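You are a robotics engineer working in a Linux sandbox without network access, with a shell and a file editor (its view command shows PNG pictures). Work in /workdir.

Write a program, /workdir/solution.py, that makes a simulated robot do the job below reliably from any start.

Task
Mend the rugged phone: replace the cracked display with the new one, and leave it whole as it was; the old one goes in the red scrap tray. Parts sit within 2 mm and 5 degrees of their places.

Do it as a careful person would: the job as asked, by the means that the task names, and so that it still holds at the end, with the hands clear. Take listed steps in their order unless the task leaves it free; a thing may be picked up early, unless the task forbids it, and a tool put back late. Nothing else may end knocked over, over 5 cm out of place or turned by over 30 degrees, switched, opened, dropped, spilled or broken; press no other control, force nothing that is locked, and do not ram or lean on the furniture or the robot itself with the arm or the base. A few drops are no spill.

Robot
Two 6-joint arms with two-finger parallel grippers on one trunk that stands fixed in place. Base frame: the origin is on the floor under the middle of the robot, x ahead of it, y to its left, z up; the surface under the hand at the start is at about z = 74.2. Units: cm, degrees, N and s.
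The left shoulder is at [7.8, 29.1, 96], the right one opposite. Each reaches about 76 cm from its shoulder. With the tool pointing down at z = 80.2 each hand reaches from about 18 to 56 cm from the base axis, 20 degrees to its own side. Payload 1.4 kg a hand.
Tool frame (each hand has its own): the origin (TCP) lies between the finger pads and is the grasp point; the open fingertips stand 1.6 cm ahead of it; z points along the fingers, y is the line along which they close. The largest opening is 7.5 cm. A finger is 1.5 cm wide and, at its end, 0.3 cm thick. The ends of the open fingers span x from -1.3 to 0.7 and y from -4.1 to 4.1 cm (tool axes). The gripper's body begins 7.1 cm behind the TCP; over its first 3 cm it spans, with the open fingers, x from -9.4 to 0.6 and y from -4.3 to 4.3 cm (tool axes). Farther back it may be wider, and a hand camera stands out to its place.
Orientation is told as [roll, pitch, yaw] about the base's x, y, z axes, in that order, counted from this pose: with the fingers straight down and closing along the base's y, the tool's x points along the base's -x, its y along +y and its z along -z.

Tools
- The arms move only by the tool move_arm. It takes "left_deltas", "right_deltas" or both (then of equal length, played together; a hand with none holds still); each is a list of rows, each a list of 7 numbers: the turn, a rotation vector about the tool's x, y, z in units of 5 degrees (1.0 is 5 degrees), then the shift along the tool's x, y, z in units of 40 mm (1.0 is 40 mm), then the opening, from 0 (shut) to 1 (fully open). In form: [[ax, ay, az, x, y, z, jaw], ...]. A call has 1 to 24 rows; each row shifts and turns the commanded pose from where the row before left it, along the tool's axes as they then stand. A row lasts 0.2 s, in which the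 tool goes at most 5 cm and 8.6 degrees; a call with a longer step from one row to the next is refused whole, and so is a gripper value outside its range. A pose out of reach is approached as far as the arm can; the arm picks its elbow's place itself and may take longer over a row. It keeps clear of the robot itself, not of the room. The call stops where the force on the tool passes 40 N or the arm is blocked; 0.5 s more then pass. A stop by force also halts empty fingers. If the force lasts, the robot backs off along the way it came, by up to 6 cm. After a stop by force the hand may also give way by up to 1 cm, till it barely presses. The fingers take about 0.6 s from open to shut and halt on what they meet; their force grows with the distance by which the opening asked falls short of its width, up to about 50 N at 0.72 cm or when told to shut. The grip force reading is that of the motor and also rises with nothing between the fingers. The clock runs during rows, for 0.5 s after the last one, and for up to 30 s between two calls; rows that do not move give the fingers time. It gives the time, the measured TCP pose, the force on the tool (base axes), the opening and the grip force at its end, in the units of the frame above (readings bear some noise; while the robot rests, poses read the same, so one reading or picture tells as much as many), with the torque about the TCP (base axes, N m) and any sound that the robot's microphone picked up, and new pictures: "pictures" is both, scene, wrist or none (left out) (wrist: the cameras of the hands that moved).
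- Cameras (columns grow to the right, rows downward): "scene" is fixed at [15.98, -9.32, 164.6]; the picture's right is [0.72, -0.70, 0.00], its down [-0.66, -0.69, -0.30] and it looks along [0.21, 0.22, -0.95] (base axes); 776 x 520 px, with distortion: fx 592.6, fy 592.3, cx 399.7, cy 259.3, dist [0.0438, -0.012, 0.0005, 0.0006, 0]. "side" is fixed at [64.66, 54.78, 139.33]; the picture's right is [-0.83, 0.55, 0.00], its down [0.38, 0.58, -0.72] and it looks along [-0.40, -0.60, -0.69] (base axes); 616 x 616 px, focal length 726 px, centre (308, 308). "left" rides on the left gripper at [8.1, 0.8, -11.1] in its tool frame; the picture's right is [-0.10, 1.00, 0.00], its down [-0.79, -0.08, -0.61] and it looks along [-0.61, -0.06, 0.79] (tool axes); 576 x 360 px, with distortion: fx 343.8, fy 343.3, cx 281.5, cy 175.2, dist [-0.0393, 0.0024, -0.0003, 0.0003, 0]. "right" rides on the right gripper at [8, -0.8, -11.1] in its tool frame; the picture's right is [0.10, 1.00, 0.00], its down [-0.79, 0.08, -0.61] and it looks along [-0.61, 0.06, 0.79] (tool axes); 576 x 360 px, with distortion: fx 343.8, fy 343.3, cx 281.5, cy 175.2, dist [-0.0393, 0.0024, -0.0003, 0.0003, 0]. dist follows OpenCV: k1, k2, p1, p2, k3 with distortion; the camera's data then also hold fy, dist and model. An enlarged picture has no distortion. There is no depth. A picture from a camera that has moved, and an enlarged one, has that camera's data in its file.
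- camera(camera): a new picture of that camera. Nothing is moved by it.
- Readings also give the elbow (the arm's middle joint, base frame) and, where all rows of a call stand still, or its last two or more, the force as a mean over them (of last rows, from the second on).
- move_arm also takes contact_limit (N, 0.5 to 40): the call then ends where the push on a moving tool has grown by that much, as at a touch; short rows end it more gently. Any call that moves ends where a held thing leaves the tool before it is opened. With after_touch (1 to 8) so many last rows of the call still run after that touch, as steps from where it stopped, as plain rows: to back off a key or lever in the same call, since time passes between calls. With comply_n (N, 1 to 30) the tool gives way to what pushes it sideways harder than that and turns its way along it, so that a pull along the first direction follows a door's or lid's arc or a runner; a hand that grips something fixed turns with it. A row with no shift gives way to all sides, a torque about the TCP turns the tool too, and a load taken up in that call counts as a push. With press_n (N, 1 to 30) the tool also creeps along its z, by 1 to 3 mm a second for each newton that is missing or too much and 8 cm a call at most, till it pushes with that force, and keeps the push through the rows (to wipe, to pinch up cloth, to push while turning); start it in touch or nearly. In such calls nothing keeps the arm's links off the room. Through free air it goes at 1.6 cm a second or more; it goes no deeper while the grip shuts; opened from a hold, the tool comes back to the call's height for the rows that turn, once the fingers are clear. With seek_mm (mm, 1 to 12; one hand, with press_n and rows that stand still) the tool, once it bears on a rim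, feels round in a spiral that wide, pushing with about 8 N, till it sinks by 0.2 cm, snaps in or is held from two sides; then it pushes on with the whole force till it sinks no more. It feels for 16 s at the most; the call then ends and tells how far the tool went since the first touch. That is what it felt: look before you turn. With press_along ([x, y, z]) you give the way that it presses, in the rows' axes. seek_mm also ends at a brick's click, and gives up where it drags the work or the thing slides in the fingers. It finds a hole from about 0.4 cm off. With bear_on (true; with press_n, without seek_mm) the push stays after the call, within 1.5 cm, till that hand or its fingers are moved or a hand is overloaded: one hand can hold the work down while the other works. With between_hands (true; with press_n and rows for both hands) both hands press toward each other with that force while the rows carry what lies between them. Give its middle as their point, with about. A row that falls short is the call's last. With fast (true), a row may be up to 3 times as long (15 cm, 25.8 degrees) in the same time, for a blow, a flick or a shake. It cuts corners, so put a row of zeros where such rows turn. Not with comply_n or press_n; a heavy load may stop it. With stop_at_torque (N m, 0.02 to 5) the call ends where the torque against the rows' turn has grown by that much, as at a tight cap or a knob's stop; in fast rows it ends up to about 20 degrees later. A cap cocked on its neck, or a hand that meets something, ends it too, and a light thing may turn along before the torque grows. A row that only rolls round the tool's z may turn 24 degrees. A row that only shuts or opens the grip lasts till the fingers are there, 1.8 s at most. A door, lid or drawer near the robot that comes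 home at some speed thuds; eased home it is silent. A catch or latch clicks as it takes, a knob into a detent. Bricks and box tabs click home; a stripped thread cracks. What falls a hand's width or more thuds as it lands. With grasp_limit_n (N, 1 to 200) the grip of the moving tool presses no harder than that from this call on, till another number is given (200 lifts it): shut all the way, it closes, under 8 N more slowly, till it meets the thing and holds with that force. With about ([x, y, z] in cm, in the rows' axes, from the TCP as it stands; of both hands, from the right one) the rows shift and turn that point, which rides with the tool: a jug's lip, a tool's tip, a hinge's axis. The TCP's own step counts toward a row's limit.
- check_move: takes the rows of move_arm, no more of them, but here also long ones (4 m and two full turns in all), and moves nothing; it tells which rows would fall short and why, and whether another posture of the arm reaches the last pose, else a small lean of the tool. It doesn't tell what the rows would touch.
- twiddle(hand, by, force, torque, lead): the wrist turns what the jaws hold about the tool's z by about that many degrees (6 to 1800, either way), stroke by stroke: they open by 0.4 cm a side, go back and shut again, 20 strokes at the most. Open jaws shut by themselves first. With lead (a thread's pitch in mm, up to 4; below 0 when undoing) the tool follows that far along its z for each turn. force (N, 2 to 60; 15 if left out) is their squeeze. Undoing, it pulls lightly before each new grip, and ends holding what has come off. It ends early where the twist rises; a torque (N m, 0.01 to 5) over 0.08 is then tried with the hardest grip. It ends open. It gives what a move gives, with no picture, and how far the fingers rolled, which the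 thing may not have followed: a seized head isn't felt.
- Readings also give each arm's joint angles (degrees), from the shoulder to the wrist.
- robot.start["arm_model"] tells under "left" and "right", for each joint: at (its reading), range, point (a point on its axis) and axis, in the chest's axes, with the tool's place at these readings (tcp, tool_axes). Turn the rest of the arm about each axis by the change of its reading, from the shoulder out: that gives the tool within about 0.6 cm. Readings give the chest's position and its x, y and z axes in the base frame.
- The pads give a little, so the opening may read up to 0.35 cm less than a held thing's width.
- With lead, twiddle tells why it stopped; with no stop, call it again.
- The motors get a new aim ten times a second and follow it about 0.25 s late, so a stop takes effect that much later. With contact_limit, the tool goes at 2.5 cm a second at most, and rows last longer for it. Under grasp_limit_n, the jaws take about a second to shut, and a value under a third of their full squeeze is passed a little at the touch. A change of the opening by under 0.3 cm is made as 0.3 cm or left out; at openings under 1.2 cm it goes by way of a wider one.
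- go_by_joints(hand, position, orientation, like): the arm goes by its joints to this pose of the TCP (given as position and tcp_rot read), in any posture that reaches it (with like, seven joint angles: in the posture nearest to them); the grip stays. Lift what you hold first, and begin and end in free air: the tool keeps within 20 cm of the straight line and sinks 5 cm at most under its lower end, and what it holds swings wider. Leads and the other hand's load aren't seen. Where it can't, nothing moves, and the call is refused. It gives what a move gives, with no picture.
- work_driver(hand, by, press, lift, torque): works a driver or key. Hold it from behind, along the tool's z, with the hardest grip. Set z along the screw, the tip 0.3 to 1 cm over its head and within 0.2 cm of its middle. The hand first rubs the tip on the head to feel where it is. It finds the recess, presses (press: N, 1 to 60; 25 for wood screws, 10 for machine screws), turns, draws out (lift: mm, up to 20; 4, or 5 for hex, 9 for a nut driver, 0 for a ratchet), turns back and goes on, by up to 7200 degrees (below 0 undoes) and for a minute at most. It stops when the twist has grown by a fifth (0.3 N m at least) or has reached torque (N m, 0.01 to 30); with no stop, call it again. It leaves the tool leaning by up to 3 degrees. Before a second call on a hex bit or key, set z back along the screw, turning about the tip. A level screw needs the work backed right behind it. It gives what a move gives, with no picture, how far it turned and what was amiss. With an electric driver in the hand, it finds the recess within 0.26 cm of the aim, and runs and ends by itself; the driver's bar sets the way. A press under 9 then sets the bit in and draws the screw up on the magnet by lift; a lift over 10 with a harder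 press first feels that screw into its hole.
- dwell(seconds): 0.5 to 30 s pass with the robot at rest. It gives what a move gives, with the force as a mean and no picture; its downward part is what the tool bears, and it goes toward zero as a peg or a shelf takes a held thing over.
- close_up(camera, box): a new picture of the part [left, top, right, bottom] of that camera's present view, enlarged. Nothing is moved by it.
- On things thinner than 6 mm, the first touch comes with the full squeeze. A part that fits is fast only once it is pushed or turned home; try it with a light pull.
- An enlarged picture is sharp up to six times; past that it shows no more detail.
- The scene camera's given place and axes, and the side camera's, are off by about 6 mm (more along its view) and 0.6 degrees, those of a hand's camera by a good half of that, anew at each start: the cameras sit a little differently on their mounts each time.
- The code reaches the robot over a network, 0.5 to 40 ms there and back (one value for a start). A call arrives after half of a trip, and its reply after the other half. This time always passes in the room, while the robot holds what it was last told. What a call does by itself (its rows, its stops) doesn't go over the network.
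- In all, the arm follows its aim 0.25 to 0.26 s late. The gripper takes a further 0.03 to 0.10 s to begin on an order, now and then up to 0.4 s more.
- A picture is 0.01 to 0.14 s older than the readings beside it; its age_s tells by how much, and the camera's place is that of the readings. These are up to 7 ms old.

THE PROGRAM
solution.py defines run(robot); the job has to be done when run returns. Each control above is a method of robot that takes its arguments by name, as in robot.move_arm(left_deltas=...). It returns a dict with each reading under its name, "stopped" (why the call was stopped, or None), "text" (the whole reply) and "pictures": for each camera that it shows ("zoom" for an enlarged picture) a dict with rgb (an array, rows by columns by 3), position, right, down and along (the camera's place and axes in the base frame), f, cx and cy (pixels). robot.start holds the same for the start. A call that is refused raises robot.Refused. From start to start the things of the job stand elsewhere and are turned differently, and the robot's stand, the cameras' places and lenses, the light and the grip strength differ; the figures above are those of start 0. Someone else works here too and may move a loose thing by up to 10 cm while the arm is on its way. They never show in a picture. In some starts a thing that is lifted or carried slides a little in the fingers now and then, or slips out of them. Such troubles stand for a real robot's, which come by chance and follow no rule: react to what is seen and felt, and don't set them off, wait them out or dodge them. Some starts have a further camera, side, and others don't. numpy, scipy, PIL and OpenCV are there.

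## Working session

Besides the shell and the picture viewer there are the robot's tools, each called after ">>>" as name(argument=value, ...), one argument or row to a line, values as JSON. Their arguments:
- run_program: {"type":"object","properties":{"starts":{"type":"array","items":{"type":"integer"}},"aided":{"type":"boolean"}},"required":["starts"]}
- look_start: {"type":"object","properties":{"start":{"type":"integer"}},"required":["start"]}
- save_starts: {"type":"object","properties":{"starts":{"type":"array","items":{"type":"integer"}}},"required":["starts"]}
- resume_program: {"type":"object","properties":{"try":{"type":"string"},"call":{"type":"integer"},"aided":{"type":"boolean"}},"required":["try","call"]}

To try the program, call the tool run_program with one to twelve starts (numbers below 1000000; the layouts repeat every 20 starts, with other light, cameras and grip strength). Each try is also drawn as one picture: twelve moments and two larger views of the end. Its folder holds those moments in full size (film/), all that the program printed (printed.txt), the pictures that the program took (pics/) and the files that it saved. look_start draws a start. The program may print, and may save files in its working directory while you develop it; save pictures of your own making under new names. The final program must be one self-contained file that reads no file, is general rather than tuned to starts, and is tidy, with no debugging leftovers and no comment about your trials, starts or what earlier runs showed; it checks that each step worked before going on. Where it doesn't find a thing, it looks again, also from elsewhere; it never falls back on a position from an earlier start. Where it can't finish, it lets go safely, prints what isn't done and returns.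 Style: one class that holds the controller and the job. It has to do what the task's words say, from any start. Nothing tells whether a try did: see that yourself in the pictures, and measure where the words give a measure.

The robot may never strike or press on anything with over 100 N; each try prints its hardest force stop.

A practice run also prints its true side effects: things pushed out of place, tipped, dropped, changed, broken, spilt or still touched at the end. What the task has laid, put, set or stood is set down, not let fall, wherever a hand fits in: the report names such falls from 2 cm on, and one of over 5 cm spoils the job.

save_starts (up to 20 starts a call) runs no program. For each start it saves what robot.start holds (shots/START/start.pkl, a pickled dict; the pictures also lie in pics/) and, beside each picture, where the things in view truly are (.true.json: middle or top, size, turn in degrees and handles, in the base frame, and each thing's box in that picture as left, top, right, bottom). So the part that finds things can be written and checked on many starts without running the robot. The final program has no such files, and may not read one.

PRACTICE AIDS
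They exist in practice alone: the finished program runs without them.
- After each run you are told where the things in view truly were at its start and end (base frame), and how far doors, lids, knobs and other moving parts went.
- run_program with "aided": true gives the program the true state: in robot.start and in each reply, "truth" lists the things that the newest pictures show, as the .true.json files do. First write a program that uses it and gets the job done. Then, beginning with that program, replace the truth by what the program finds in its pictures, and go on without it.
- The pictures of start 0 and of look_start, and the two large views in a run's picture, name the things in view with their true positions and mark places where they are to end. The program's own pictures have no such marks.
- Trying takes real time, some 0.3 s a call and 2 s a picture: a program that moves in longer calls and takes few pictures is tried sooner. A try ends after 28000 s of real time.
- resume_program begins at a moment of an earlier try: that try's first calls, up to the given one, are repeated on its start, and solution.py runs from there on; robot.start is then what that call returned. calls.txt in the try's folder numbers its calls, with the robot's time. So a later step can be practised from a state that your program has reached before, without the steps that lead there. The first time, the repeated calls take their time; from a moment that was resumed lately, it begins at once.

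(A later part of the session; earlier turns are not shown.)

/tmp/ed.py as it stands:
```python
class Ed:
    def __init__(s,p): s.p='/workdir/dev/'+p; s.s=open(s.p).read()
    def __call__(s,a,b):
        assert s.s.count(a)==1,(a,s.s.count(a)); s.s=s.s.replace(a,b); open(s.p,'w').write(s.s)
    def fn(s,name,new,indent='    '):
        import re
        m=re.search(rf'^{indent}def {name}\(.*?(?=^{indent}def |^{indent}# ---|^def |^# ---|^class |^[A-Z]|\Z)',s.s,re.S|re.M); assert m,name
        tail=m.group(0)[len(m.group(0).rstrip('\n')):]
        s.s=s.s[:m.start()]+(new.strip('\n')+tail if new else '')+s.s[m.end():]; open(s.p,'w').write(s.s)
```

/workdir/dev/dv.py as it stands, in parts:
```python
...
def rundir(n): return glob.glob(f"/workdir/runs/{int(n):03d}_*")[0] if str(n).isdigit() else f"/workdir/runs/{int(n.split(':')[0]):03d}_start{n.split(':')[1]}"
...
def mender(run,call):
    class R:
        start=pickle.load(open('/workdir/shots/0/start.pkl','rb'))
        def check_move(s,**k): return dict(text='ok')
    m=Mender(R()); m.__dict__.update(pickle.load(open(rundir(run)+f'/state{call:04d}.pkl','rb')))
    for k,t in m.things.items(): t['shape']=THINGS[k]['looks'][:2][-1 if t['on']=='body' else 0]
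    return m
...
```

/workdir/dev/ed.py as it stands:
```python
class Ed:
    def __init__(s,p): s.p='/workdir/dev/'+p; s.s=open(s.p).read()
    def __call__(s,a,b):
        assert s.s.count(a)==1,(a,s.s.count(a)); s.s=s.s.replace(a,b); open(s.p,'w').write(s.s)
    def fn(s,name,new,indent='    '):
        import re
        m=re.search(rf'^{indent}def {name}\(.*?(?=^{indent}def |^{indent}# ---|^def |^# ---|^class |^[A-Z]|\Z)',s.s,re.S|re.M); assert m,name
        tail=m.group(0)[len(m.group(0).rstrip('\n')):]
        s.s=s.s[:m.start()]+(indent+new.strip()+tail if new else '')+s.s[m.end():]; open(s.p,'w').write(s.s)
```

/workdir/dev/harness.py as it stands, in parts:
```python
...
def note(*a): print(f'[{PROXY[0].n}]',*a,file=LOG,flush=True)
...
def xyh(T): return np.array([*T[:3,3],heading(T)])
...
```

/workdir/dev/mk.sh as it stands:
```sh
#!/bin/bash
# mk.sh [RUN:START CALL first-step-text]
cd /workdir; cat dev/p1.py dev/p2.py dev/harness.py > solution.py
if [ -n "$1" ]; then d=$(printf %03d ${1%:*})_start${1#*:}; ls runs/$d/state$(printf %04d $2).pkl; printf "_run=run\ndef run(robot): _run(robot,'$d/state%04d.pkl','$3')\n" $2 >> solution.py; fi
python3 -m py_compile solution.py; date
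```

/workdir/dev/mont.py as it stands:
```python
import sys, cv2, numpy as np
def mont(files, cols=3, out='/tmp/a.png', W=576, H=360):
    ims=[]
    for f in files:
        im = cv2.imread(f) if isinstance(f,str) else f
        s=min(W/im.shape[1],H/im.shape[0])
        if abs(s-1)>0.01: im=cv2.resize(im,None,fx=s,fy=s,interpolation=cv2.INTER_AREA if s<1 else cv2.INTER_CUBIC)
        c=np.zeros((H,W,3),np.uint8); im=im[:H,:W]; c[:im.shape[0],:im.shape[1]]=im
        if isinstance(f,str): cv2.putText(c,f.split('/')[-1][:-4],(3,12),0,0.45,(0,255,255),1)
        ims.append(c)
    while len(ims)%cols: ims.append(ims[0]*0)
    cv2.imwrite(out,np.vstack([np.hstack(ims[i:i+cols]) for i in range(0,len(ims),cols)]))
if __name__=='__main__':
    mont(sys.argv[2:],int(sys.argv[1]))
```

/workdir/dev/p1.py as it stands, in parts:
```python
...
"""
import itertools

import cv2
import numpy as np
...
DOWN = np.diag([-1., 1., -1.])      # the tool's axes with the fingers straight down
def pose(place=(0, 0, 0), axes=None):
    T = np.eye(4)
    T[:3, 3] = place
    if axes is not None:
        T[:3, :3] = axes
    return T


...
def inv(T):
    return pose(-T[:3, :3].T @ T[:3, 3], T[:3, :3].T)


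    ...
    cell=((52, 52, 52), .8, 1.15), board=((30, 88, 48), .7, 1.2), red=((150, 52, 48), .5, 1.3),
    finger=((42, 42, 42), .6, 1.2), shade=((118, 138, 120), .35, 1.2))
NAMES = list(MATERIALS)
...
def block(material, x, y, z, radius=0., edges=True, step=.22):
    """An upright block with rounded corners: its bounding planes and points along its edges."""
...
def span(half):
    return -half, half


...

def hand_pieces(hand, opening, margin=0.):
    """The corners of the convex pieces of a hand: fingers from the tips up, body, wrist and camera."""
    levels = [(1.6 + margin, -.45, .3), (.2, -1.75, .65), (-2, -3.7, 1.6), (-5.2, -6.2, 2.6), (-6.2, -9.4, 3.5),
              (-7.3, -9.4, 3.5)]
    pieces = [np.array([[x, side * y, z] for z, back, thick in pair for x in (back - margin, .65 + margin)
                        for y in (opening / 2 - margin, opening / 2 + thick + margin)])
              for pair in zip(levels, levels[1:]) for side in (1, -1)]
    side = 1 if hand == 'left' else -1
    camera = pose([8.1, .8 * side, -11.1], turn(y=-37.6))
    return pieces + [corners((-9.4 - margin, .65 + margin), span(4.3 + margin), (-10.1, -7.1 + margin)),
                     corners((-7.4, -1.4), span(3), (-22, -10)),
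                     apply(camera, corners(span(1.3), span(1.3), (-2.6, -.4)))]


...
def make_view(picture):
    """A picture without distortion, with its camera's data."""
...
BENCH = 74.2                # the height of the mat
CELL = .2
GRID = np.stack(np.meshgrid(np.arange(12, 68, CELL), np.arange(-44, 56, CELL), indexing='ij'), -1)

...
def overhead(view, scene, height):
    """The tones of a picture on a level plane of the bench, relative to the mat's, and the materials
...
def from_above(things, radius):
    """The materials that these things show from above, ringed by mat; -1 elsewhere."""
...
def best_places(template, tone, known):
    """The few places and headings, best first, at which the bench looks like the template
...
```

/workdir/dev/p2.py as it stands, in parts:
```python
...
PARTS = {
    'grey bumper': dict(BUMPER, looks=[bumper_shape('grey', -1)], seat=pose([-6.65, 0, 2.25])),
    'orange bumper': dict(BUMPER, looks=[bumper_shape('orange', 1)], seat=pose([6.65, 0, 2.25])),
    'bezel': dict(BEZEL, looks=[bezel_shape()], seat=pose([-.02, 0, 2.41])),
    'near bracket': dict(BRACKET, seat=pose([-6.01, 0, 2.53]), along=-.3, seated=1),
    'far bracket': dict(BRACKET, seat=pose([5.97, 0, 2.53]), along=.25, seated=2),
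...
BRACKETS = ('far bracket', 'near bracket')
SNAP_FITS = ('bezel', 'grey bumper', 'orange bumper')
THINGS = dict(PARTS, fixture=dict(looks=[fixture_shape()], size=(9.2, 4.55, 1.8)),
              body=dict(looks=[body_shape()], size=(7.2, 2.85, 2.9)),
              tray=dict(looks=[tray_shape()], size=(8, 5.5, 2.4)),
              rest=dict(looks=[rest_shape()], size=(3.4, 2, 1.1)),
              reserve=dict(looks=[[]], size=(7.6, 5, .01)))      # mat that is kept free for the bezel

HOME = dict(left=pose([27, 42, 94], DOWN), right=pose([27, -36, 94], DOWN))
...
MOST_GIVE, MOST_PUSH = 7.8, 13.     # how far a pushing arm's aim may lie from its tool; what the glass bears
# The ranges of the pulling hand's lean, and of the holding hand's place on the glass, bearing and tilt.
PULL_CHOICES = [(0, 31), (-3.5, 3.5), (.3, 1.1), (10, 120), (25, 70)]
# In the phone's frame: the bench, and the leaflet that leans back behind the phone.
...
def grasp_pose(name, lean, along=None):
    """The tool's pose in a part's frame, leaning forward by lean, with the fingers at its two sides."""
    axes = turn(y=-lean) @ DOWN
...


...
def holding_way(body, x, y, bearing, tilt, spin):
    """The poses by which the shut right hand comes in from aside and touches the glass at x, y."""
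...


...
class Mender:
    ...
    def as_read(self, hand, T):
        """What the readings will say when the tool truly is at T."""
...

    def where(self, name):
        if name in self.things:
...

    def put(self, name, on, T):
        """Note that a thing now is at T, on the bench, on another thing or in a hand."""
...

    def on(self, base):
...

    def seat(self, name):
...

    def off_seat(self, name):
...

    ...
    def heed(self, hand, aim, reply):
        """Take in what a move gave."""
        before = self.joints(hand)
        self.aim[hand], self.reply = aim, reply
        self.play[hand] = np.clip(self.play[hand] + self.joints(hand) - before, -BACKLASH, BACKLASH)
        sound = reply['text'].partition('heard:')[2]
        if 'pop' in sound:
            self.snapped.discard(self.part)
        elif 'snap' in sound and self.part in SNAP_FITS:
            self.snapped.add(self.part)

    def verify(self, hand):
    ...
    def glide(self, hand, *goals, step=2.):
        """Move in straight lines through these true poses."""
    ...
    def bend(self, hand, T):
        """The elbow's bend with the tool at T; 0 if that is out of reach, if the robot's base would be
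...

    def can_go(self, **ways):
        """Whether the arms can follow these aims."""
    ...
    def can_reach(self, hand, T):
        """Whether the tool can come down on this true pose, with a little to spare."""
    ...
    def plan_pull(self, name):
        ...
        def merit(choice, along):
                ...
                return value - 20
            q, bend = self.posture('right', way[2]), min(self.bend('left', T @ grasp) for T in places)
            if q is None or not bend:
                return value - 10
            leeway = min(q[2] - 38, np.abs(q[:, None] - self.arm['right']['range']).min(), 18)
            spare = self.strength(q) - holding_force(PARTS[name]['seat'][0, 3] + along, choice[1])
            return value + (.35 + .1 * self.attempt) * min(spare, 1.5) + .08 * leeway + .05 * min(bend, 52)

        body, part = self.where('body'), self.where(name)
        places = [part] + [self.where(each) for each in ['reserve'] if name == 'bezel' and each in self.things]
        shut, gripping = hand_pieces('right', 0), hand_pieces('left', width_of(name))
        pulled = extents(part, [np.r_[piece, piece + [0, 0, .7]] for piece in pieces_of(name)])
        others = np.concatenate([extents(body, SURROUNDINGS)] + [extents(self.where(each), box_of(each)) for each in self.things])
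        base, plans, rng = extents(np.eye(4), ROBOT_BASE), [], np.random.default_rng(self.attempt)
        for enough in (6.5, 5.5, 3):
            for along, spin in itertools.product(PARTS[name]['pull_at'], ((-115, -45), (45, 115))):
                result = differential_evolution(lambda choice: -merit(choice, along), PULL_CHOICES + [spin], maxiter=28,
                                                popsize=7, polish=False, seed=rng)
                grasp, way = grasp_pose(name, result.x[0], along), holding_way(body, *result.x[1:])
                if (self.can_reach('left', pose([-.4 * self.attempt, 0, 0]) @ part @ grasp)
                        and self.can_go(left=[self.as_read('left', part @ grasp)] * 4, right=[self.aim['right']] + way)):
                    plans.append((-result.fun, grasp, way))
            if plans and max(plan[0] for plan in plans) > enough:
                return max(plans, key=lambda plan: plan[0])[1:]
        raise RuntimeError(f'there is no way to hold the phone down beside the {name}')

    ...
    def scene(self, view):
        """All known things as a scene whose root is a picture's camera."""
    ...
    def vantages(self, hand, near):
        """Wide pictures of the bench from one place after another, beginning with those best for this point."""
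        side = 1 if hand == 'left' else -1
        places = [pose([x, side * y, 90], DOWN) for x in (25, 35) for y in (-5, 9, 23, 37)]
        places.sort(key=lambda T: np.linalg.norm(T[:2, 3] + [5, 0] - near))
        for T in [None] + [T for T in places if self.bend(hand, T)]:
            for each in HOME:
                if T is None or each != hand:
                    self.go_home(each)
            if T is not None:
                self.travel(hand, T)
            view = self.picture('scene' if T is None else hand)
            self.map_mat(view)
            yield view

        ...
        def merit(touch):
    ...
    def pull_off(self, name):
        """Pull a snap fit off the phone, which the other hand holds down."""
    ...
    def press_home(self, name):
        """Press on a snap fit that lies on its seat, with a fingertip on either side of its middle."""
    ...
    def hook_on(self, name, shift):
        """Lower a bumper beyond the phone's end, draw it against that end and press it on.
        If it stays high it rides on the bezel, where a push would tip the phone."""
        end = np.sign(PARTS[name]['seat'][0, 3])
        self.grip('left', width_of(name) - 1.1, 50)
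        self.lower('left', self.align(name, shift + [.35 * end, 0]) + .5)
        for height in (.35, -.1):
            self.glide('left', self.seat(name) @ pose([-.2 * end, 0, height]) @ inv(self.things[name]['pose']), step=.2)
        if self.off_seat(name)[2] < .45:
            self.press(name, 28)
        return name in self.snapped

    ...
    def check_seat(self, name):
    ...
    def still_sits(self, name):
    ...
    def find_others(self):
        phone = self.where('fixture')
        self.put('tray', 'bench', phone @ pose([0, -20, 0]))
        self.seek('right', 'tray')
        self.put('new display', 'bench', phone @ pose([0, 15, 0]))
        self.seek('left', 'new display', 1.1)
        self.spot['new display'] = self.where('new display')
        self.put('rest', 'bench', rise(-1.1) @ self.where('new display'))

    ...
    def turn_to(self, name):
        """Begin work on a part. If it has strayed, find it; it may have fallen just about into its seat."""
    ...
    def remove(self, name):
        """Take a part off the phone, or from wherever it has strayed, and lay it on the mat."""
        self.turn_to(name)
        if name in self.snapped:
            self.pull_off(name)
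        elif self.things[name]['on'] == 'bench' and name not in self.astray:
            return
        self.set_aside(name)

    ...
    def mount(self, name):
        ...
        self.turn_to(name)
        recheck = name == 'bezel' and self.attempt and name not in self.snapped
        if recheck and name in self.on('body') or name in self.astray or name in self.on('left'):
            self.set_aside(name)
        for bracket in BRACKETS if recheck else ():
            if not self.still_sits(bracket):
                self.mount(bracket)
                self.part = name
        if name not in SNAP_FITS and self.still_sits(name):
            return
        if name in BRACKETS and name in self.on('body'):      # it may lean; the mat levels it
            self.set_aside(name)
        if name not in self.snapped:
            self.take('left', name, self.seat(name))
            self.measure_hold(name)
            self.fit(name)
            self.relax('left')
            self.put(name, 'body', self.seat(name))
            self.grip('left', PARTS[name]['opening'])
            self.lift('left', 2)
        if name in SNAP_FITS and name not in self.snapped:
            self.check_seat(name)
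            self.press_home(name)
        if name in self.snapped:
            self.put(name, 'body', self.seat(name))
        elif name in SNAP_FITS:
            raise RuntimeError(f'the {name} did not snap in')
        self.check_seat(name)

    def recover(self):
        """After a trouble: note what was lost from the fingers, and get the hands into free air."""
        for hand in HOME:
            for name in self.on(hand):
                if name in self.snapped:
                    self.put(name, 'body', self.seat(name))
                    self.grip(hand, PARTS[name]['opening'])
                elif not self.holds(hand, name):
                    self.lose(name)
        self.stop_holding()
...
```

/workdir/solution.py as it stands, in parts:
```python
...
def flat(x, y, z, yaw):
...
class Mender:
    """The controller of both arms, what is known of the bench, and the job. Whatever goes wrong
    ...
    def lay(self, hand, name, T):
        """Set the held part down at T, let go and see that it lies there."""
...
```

View /tmp/a.png

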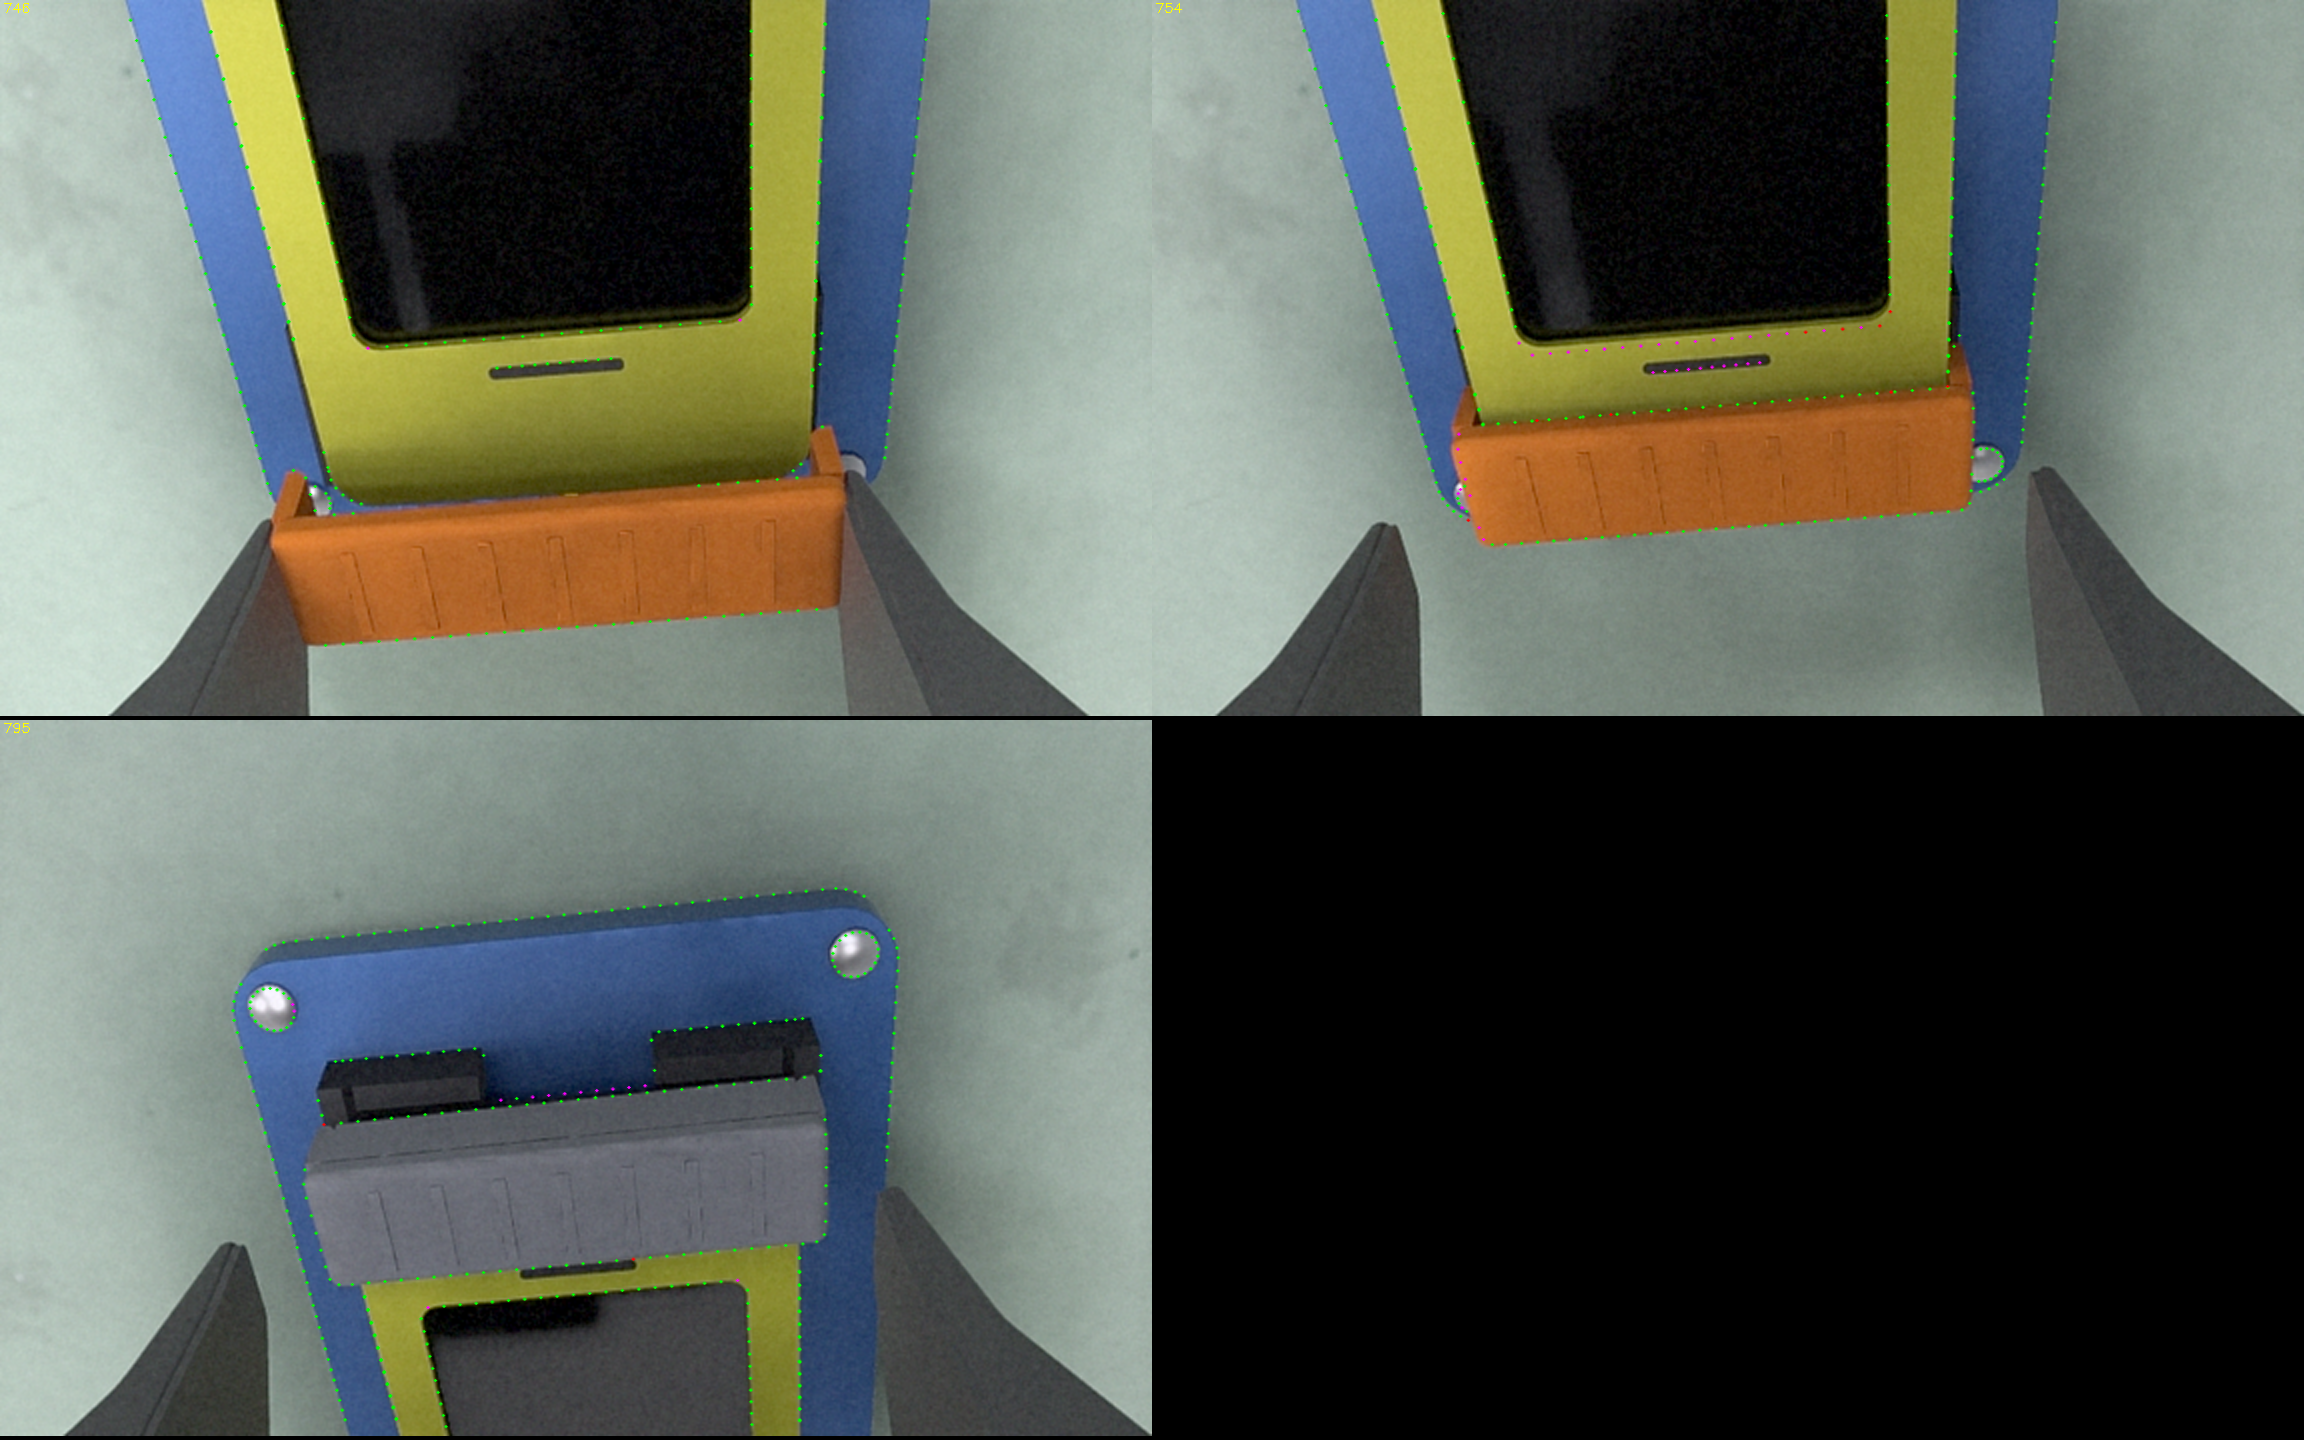

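```bash
cd /workdir; cat /tmp/hk.py; grep -H -B3 -A3 -E "pop, pop" runs/06*/dev.txt | grep -v " see " | cut -c1-170 | head -60; for d in runs/06[1-8]_*; do awk -v d=$d '/=====  (orange|grey) bumper/{n++} n>2 && /HEARD|lower .* bumper|press .* bumper/{printf "%s | ", $0} END{print d}' $d/dev.txt | sed 's/  */ /g; s/ bumper//g' | cut -c1-420; done | grep -v "^runs" | head -50
```

```text
import glob,re,pickle,sys,numpy as np
np.set_printoptions(precision=2,suppress=True,linewidth=200)
for d in sorted(sum([glob.glob(f'/workdir/runs/{g}_start*') for g in sys.argv[1:]],[])):
    try: L={l['n']:l['rep'] for l in pickle.load(open(d+'/log.pkl','rb'))['calls']}
    except Exception: continue
    txt=open(d+'/dev.txt').read()
    for m in re.finditer(r'\[(\d+)\]   lower (\w+) bumper \[([^\]]*)\]',txt):
        n=int(m[1]); v=np.array(m[3].split(),float)
        p=re.search(r'\[(\d+)\]   press \w+ bumper (\w+)',txt[m.end():])
        if not p: continue
        e=int(p[1]); 
        if e-n>14: continue
        P0=np.array(L[n]['left_position'])
        print(d[-12:],m[2][:2],p[2][0],'lean',round(-L[n]['left_tcp_rot'][1]),'x',np.array([L[k]['left_position'][0]-P0[0]+v[0] for k in range(n,e+1) if k in L]),'z',np.array([L[k]['left_position'][2]-P0[2]+v[2] for k in range(n,e+1) if k in L]),'w',L[n]['left_gripper_width'],L[e]['left_gripper_width'])
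runs/060_start97/dev.txt-[57]   grasp grey bumper w=6.53 lean 29 held [-0.05 -0.    0.    0.1  -0.26 -0.  ]
runs/060_start97/dev.txt-[63]   hold_down tip [-0.41  0.45  2.79] want [-0.06  0.31  2.95] F [2.2, -0.4, 10.4]
runs/060_start97/dev.txt:[64] HEARD pop, pop
runs/060_start97/dev.txt-[65] HEARD snap
--
runs/061_start104/dev.txt-[108]   grasp orange bumper w=6.54 lean 0 held [-0.16  0.   -0.09 -0.29  0.31 -0.  ]
runs/061_start104/dev.txt-[115]   hold_down tip [3.89 0.85 2.8 ] want [3.43 0.32 2.95] F [-0.6, -0.9, 6.5]
runs/061_start104/dev.txt:[116] HEARD pop, pop
runs/061_start104/dev.txt-[117] HEARD snap
--
runs/061_start110/dev.txt-[110]   grasp orange bumper w=6.54 lean 13 held [-0.02  0.   -0.03 -0.22  0.18 -0.  ]
runs/061_start110/dev.txt-[117]   hold_down tip [2.45 0.79 2.78] want [2.07 0.42 2.95] F [0.8, 0.7, 6.5]
runs/061_start110/dev.txt:[118] HEARD pop, pop
runs/061_start110/dev.txt-[119] HEARD snap
--
runs/064_start122/dev.txt-[52]   grasp grey bumper w=6.54 lean 30 held [ 0.1   0.   -0.02 -0.11 -0.27 -0.  ]
runs/064_start122/dev.txt-[59]   hold_down tip [-0.21  0.67  2.75] want [0.04 0.48 2.95] F [2.6, -0.9, 9.1]
runs/064_start122/dev.txt:[60] HEARD pop, pop, pop
runs/064_start122/dev.txt-[61] HEARD snap
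[582] lower orange [ 0.03 0.08 0.38 0.57 0.19 -0.09] | [589] HEARD snap | [590] press orange True [-0.36 -0.23 0.08 -0.33 0.39 -0.27] | [621] lower grey [-0.3 0.11 0.53 0.27 0.73 -0.07] | [628] HEARD snap | [629] press grey True [ 0.01 -0.03 -0.03 0.2 0.31 0.05] | runs/061_start102
[520] lower orange [ 0.15 -0. 0.87 0.05 0.03 -0.07] | [527] HEARD snap | [528] press orange True [ 0.13 -0.07 -0.16 -0.24 -0.84 -0.07] | [557] lower grey [-0.28 0.08 0.79 0.43 0.26 0.2 ] | [563] HEARD snap | [564] press grey True [ 0.03 -0.01 0. 0.37 0.19 -0.3 ] | runs/061_start103
[666] lower orange [0.01 0.01 0.68 0.08 0.26 0.15] | [673] HEARD snap | [674] press orange True [ 0.05 0.12 -0.2 -0.09 -0.56 0.13] | [703] lower grey [-0.25 0.09 0.74 -0.06 0.16 -0.03] | [710] HEARD snap | [711] press grey True [ 0.17 -0. 0.03 0.16 0.05 -0.09] | runs/061_start104
[517] lower orange [ 0.03 0.01 0.69 0.2 0.18 -0.39] | [524] HEARD snap | [525] press orange True [ 0.14 0.03 -0.08 0. -0.93 -0.05] | [556] lower grey [-0.37 0.12 0.63 0.33 0.67 0.29] | [563] HEARD snap | [564] press grey True [-0.06 0.06 0.13 0.11 0.48 0.02] | runs/061_start105
[525] lower orange [-0.06 0.09 0.69 0.65 0.01 -0.21] | [532] HEARD snap | [533] press orange True [ 0.03 -0.07 -0.1 -0.02 -0.71 -0.15] | [566] lower grey [-0.29 0.13 0.63 0.73 0.05 -0.14] | [573] HEARD snap | [574] press grey True [-0.03 -0.02 0.04 0.14 0.5 -0.01] | runs/061_start106
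[529] lower orange [ 0.21 0.02 0.96 0.5 -0.41 0.28] | [536] HEARD snap | [537] press orange True [-0.07 -0.02 0.02 -0.03 -0.45 0.11] | [564] lower grey [-0.16 0.09 0.85 0.44 0.03 0.05] | [571] HEARD snap | [572] press grey True [ 0.1 0.03 -0.03 0.41 0.05 -0.14] | runs/061_start107
[545] lower orange [ 0.02 0.07 0.66 0.07 -0.12 -0.13] | [552] HEARD snap | [553] press orange True [-0.03 0.13 -0.04 0.01 -0.35 0.21] | [581] lower grey [-0.37 0.11 0.65 0.01 0.55 -0.11] | [587] HEARD snap | [588] press grey True [ 0.13 0.07 -0.03 0.17 -0.14 -0.07] | runs/061_start110
[503] lower orange [-0.01 0.04 0.59 0.34 0.79 0.15] | [509] HEARD snap | [510] press orange True [-0.08 0.03 -0.17 -0.11 -0.41 -0.01] | [542] lower grey [-0.2 -0.03 0.9 0.14 0.27 0.29] | [549] HEARD snap | [550] press grey True [ 0.05 0.02 -0. 0.35 0.18 -0.04] | runs/061_start111
[514] lower orange [ 0.05 -0.02 0.89 -0.31 0.24 -0.23] | [521] HEARD snap | [522] press orange True [-0.04 -0.14 -0.05 -0.73 -0.43 0.03] | [552] lower grey [-0.33 0.15 0.66 0.41 0.59 0.01] | [559] HEARD snap | [560] press grey True [-0. 0.04 -0.04 0.01 0.19 -0.21] | runs/061_start118
[562] lower orange [ 0.06 0.05 0.76 -0.13 0.35 -0.31] | [574] HEARD pop | [678] lower orange [ 0.13 0.11 0.58 0.12 0.36 -0.14] | [687] press orange False [-0.11 0.22 -0.08 0.19 -0.25 0.15] | [694] lower orange [0.04 0.03 0.5 0.05 0.63 0.18] | [703] press orange False [-0.12 0.04 0.05 -0.06 0.05 0.15] | [717] lower orange [-0.07 0.14 0.21 0.39 0.63 -0.23] | [726] press orange False [ 0.08 -0.04 -0.23 -0.37 -0.84 0.22]
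[463] lower orange [ 0.15 0.08 0.62 0.76 0.27 -0.03] | [470] HEARD snap | [471] press orange True [ 0.07 0.1 -0.18 0.32 -0.55 -0. ] | [500] lower grey [-0.43 0.12 0.56 0.2 0.52 0.1 ] | [507] HEARD snap | [508] press grey True [0.04 0.05 0.05 0.04 0.28 0.04] | runs/064_start120
[472] lower orange [ 0.14 0.08 0.56 0.1 0.57 -0. ] | [478] HEARD snap | [479] press orange True [-0.19 -0.06 0.09 -0.43 -0.39 -0.04] | [512] lower grey [-0.53 0.14 0.69 0.21 0.87 -0.05] | [519] HEARD snap | [520] press grey True [-0.01 -0.08 -0.1 -0.05 0.14 -0.18] | runs/064_start121
[588] lower orange [ 0.28 0.16 0.66 1.06 -0.31 -0.27] | [595] HEARD snap | [596] press orange True [-0.36 -0.01 0.05 -0.25 0.15 -0.16] | [659] lower grey [-0.46 0.1 0.65 0.14 0.37 -0.08] | [666] HEARD snap | [667] press grey True [ 0.09 0.05 -0.1 0.17 -0.06 -0.2 ] | runs/064_start122
[480] lower orange [ 0.27 0.03 0.73 0.55 0.06 -0.05] | [489] lower orange [ 0.14 0.14 0.47 0.17 0.68 -0.27] | [496] HEARD snap | [497] press orange True [ 0.19 -0.02 -0.35 0.12 -0.57 0.05] | [526] lower grey [-0.55 0.15 0.51 0.85 1.15 0.31] | [532] HEARD snap | [533] press grey True [ 0.11 0.08 0.04 0.27 0.18 -0.17] | runs/064_start123
[536] lower orange [0.12 0.07 0.4 0.71 0.37 0.13] | [542] HEARD snap | [543] press orange True [ 0.08 -0.09 -0.15 -0.13 -0.73 0.05] | [574] lower grey [-0.45 0.11 0.53 0.14 0.17 0.03] | [581] HEARD snap | [582] press grey True [ 0.17 0.01 -0.01 0.24 -0.11 -0.19] | runs/064_start124
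[496] lower orange [ 0.31 0.06 0.68 0.73 -0.03 -0.29] | [503] HEARD snap | [504] press orange True [ 0.1 0.03 -0.18 0.06 -0.73 -0.09] | [532] lower grey [-0.56 0.1 0.77 0.45 0.81 -0.16] | [539] HEARD snap | [540] press grey True [ 0.1 0.06 0.02 0.14 -0.15 -0.03] | runs/064_start125
[459] lower orange [ 0.22 0.11 0.79 0.87 0.41 -0.01] | [466] HEARD snap | [467] press orange True [ 0.05 0.01 -0.18 -0.23 -0.59 -0.03] | [502] lower grey [-0.55 0.13 0.53 0.4 0.46 -0.04] | [509] HEARD snap | [510] press grey True [ 0.13 -0.04 -0.03 -0.27 0.04 0.07] | runs/064_start126
[656] lower orange [0.14 0.01 0.57 0.26 0.42 0.13] | [663] HEARD snap | [664] press orange True [ 0.1 0.01 -0.19 -0.19 -1.04 0.08] | [698] lower grey [-0.61 0.1 0.55 0.18 0.32 -0. ] | [706] HEARD snap | [707] press grey True [ 0.03 0.05 -0.04 0.2 0.22 -0.21] | runs/064_start129
[478] lower orange [0.12 0.06 0.29 0.37 0.74 0.02] | [485] HEARD snap | [486] press orange True [ 0.08 -0.06 0.02 -0.15 -0.7 0.05] | [518] lower grey [-0.5 0.12 0.75 0.14 0.42 0.1 ] | [525] HEARD snap | [526] press grey True [ 0.13 0.01 -0.03 0.18 -0.25 0.03] | runs/064_start130
[509] lower orange [ 0.21 0.03 0.47 0.45 0.38 -0.32] | [516] HEARD snap | [517] press orange True [ 0.06 0. -0.16 -0.11 -0.52 -0.1 ] | [588] lower grey [-0.55 0.09 0.59 0.73 0.72 -0.08] | [595] HEARD snap | [596] press grey True [ 0.02 -0.02 0.02 0.01 0.47 -0.26] | runs/064_start131
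[1109] lower orange [ 0.12 0.02 0.56 0.22 0.8 -0.03] | [1116] HEARD snap | [1117] press orange True [ 0.24 0.02 -0.16 0.06 -0.89 0.07] | [1209] lower grey [-0.63 0.15 0.62 0.44 1.04 -0.01] | [1216] HEARD snap | [1217] press grey True [ 0.11 -0. 0.02 0.22 0.14 -0.24] | runs/066_start120
[747] lower orange [-0. 0.11 0.21 -0.29 0.99 0.28] | [748] HEARD pop | [749] HEARD snap | [750] press orange True [-0.12 -0.1 0.07 -0.57 -0.19 -0.05] | [783] lower grey [-0.65 0.12 0.36 -0.08 0.44 -0.19] | [790] HEARD snap | [791] press grey True [ 0.14 -0.07 0.04 0.05 0.12 -0.46] | runs/068_start134
[572] lower orange [0.29 0.13 0.77 0.46 0.18 0.23] | [578] HEARD snap | [579] press orange True [-0.04 0.03 0.01 -0.22 -0.3 0.13] | [610] lower grey [-0.49 0.09 0.63 -0.08 0.76 -0.42] | [617] HEARD snap | [618] press grey True [ 0.15 -0.01 -0.02 -0.19 0.05 -0.23] | runs/068_start135
[501] lower orange [ 0.23 0.04 0.52 0.47 0.31 -0.05] | [507] HEARD snap | [508] press orange True [ 0.01 -0.09 -0.04 -0.53 -0.57 -0. ] | [540] lower grey [-0.5 0.09 0.7 0.2 0.45 0.28] | [547] HEARD snap | [548] press grey True [ 0.08 -0.03 -0.05 0.22 0.35 0.13] | runs/068_start136
[540] lower orange [ 0.16 0.09 0.74 0.72 0.34 -0.04] | [547] HEARD snap | [548] press orange True [-0.1 -0.01 -0.21 -0.05 -0.05 -0.06] | [584] lower grey [-0.47 0.16 0.76 0.04 0.54 -0.08] | [591] HEARD snap | [592] press grey True [ 0.05 -0.01 -0.04 -0.04 -0.17 -0.29] | runs/068_start137
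[516] lower orange [ 0.3 0.05 0.82 0.64 -0.41 0.47] | [523] HEARD snap | [524] press orange True [ 0.18 -0.02 0.05 -0.19 -0.58 -0.11] | [587] lower grey [-0.4 0.06 0.66 0.43 0.54 0.15] | [593] HEARD snap | [594] press grey True [ 0.14 -0. -0.06 0.07 -0.28 -0.17] | runs/068_start139
[509] lower orange [ 0.28 0.1 0.79 0.89 -0.08 0.32] | [516] HEARD snap | [517] press orange True [-0.36 -0.01 0.1 -0.46 -0.08 -0.16] | [560] lower grey [-0.49 0.08 0.75 0.41 0.71 0.08] | [567] HEARD snap | [568] press grey True [ 0.08 -0.06 0.08 -0.27 -0.08 -0.31] | runs/068_start141
[539] lower orange [ 0.27 0.09 0.74 1.05 -0.14 -0.18] | [545] HEARD snap | [546] press orange True [-0.39 0.05 0.1 -0.22 0.04 -0.19] | [610] lower grey [-0.49 0.08 0.68 0.07 1.27 -0.01] | [617] HEARD snap | [618] press grey True [ 0.09 0.02 -0.05 -0.01 0.26 -0.32] | runs/068_start142
[580] lower orange [ 0.21 0.09 0.82 0.31 0.28 -0.16] | [587] HEARD snap | [588] press orange True [ 0.15 -0.01 -0.18 -0.26 -0.69 -0.02] | [614] lower grey [-0.41 0.09 0.81 0.27 0.07 -0.15] | [621] HEARD snap | [622] press grey True [ 0.09 -0.01 0.03 0.31 0.15 -0.13] | runs/068_start143
[479] lower orange [ 0.27 -0.04 0.76 0.67 -0.13 0.03] | [485] HEARD snap | [486] press orange True [ 0.05 -0.04 -0.15 -0.05 -0.73 0.03] | [517] lower grey [-0.44 0.14 0.77 0.18 0.47 0.25] | [524] HEARD snap | [525] press grey True [ 0.13 0.08 -0.09 0.19 -0.08 -0.31] | runs/068_start144
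[504] lower orange [ 0.13 0.09 0.59 0.82 0.4 -0.03] | [510] HEARD snap | [511] press orange True [ 0.06 -0.06 -0.11 0.05 -0.72 -0.17] | [544] lower grey [-0.39 0.06 0.59 0.05 0.39 0.19] | [551] HEARD snap | [552] press grey True [ 0.05 -0.01 0.19 0.05 0.28 -0.07] | runs/068_start145
```

```bash
cd /workdir/dev; cat > e52.py <<'EOF'
from ed import Ed
e=Ed('p1.py')
e("import itertools\n","import itertools\nimport re\n")
e("finger=((42, 42, 42), .6, 1.2), shade=((118, 138, 120), .35, 1.2))","finger=((42, 42, 42), .6, 1.2), shade=((118, 138, 120), .35, 1.2), worktop=((125, 130, 131), .7, 1.1))")
e('''def hand_pieces(''','''def worktop_shape():
    """The bare bench on either side of the mat."""
    return [block('worktop', span(40), (side * 31, side * 70), (-2, -1), edges=False) for side in (1, -1)]


def hand_pieces(''')
e("np.arange(-44, 56, CELL)","np.arange(-44, 62, CELL)")
e=Ed('p2.py')
e("""              reserve=dict(""","""              worktop=dict(looks=[worktop_shape()], size=(0, 0, 0)),
              reserve=dict(""")
e("SNAP_FITS = ('bezel', 'grey bumper', 'orange bumper')","SNAP_FITS = ('bezel', 'orange bumper', 'grey bumper')")
e("""        phone = self.where('fixture')
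        self.put('tray',""","""        phone = self.where('fixture')
        self.put('worktop', 'bench', phone)
        self.put('tray',""")
e("""        side = 1 if hand == 'left' else -1
        places = [pose([x, side * y, 90], DOWN) for x in (25, 35) for y in (-5, 9, 23, 37)]
""","""        side, middle = 1 if hand == 'left' else -1, self.where('fixture')[1, 3]
        places = [pose([x, middle + side * y, 90], DOWN) for x in (25, 35) for y in (-13, 1, 15, 29)]
""")
e("""        sound = reply['text'].partition('heard:')[2]
        if 'pop' in sound:
            self.snapped.discard(self.part)
        elif 'snap' in sound and self.part in SNAP_FITS:
            self.snapped.add(self.part)
""",'''        for sound in re.findall('pop|snap', reply['text'].partition('heard:')[2]):
            self.hear(sound)

    def hear(self, sound):
        """The part that is being worked on is the first to pop off and the last to snap in:
        the others may spring loose with it, and the bezel then takes again under it."""
        others = [name for name in SNAP_FITS if name in self.on('body') and name != self.part]
        if sound == 'pop':
            self.snapped -= set([name for name in [self.part] + others if name in self.snapped][:1])
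        elif 'bezel' in others and 'bezel' not in self.snapped:
            self.snapped.add('bezel')
        elif self.part in SNAP_FITS:
            self.snapped.add(self.part)
''')
e("""        self.turn_to(name)
        if name in self.snapped:
            self.pull_off(name)
""","""        self.turn_to(name)
        if name in SNAP_FITS and not self.attempt:      # a stray pop is no proof that it is loose
            self.snapped.add(name)
        if name in self.snapped:
            self.pull_off(name)
""")
e("""        for height in (.35, -.1):
            self.glide('left', self.seat(name) @ pose([-.2 * end, 0, height]) @ inv(self.things[name]['pose']), step=.2)
""","""        for height in (min(self.off_seat(name)[2] - .05, .35), -.1):
            self.glide('left', self.seat(name) @ pose([-.2 * end, 0, height]) @ inv(self.things[name]['pose']), step=.2)
""")
e("""        if name not in SNAP_FITS and self.still_sits(name):
""","""        self.refasten(name)
        if name not in SNAP_FITS and self.still_sits(name):
""")
e("""            raise RuntimeError(f'the {name} did not snap in')
        self.check_seat(name)
""",'''            raise RuntimeError(f'the {name} did not snap in')
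        self.check_seat(name)
        self.refasten(name)

    def refasten(self, name):
        """Press home again what sprang loose while this part was being fitted."""
        for self.part in SNAP_FITS[:SNAP_FITS.index(name)] if name in SNAP_FITS else ():
            if self.part not in self.snapped:
                self.press_home(self.part)
                self.snapped.add(self.part)
        self.part = name
''')
e("""# The ranges of the pulling hand's lean, and of the holding hand's place on the glass, bearing and tilt.
PULL_CHOICES = [(0, 31), (-3.5, 3.5), (.3, 1.1), (10, 120), (25, 70)]""","""HOLD_CHOICES = [(-3.5, 3.5), (.3, 1.1), (10, 120), (25, 70)]        # the holding hand's x and y, bearing and tilt""")
e("""        body, part = self.where('body'), self.where(name)
        places =""","""        def most_lean(along):
            grasps = ((lean, part @ grasp_pose(name, lean, along)) for lean in range(31, 0, -2))
            return next((lean for lean, T in grasps
                         if self.bend('left', T) and self.can_reach('left', pose([-.4 * self.attempt, 0, 0]) @ T)), 0)

        body, part = self.where('body'), self.where(name)
        leans = {along: most_lean(along) for along in PARTS[name]['pull_at']}
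        places =""")
e("""            for along, spin in itertools.product(PARTS[name]['pull_at'], ((-115, -45), (45, 115))):
                result = differential_evolution(lambda choice: -merit(choice, along), PULL_CHOICES + [spin], maxiter=28,
                                                popsize=7, polish=False, seed=rng)
                grasp, way = grasp_pose(name, result.x[0], along), holding_way(body, *result.x[1:])
                if (self.can_reach('left', pose([-.4 * self.attempt, 0, 0]) @ part @ grasp)
                        and self.can_go(left=[self.as_read('left', part @ grasp)] * 4, right=[self.aim['right']] + way)):
""","""            for along, spin in itertools.product(filter(leans.get, leans), ((-115, -45), (45, 115))):
                result = differential_evolution(lambda choice: -merit(choice, along), [(0, leans[along]), *HOLD_CHOICES, spin],
                                                maxiter=28, popsize=7, polish=False, seed=rng)
                grasp, way = grasp_pose(name, result.x[0], along), holding_way(body, *result.x[1:])
                if self.can_go(left=[self.as_read('left', part @ grasp)] * 4, right=[self.aim['right']] + way):
""")
EOF
PYTHONPATH=. python3 e52.py; cd ..; grep -n "SNAP_FITS" dev/p2.py; cat > /tmp/m.py <<'EOF'
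import sys,json; sys.path.insert(0,'/workdir/dev'); sys.argv=['x']
from dv import *
def load(path):
    j=json.load(open(path+'.json')); j['rgb']=cv2.imread(path+'.png')[:,:,::-1].copy(); return j
run='68:140'; m=mender(run,469); m.put('worktop','bench',m.where('fixture')); m.free=np.zeros(GRID.shape[:2],bool)
fs=sorted(glob.glob(rundir(run)+'/pics/*_scene.json')); print(fs[-3:])
v=dict(make_view(load(fs[-1][:-5])),camera='scene')
m.tool=lambda h:HOME[h]
name='bezel'; m.put(name,'bench',np.eye(4)); length,width,height=THINGS[name]['size']
template=from_above({name:m.things[name]},np.hypot(length,width)+1.5)
others={k:n for k,n in m.scene(v).items() if k!=name}
print(best_places(template,*overhead(v,others,BENCH+1+.8*height)))
EOF
python3 /tmp/m.py
```

```text
34:SNAP_FITS = ('bezel', 'orange bumper', 'grey bumper')
124:        self.snapped = set(SNAP_FITS)
238:        others = [name for name in SNAP_FITS if name in self.on('body') and name != self.part]
243:        elif self.part in SNAP_FITS:
1079:        if name in SNAP_FITS and not self.attempt:      # a stray pop is no proof that it is loose
1132:        if name not in SNAP_FITS and self.still_sits(name):
1144:        if name in SNAP_FITS and name not in self.snapped:
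1149:        elif name in SNAP_FITS:
1156:        for self.part in SNAP_FITS[:SNAP_FITS.index(name)] if name in SNAP_FITS else ():
['/workdir/runs/068_start140/pics/704_scene.json', '/workdir/runs/068_start140/pics/740_scene.json', '/workdir/runs/068_start140/pics/777_scene.json']
[(np.float64(43.19999999999989), np.float64(43.600000000001245), np.float64(0.0)), (np.float64(31.199999999999932), np.float64(43.20000000000124), np.float64(0.0)), (np.float64(39.1999999999999), np.float64(43.600000000001245), np.float64(0.0)), (np.float64(39.399999999999906), np.float64(39.400000000001185), np.float64(-90.0))]
```

```bash
cd /workdir; cat >> dev/harness.py <<'EOF'
OFF={}
_park=Mender.park
def park(m,hand,name,near,suits):
    if name not in OFF: return _park(m,hand,name,near,suits)
    x,dy,yaw=OFF.pop(name); T=flat(x,m.where('fixture')[1,3]+dy,BENCH-.1,yaw)
    try: m.lay(hand,name,T)
    except RuntimeError as e: note('OFFMAT lay',e); m.astray.discard(name)
    m.put(name,'bench',flat(x,T[1,3]-8,BENCH,0)); m.spot[name]=m.where(name); note('OFFMAT',name,xyh(T))
Mender.park=park
EOF
dev/mk.sh; echo "OFF.update({'grey bumper':(30,35.5,15),'orange bumper':(48,33,-20),'near bracket':(36,35,-15),'far bracket':(42,31.5,20)})" >> solution.py; python3 -m py_compile solution.py
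```

```text
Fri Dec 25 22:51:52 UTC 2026
```

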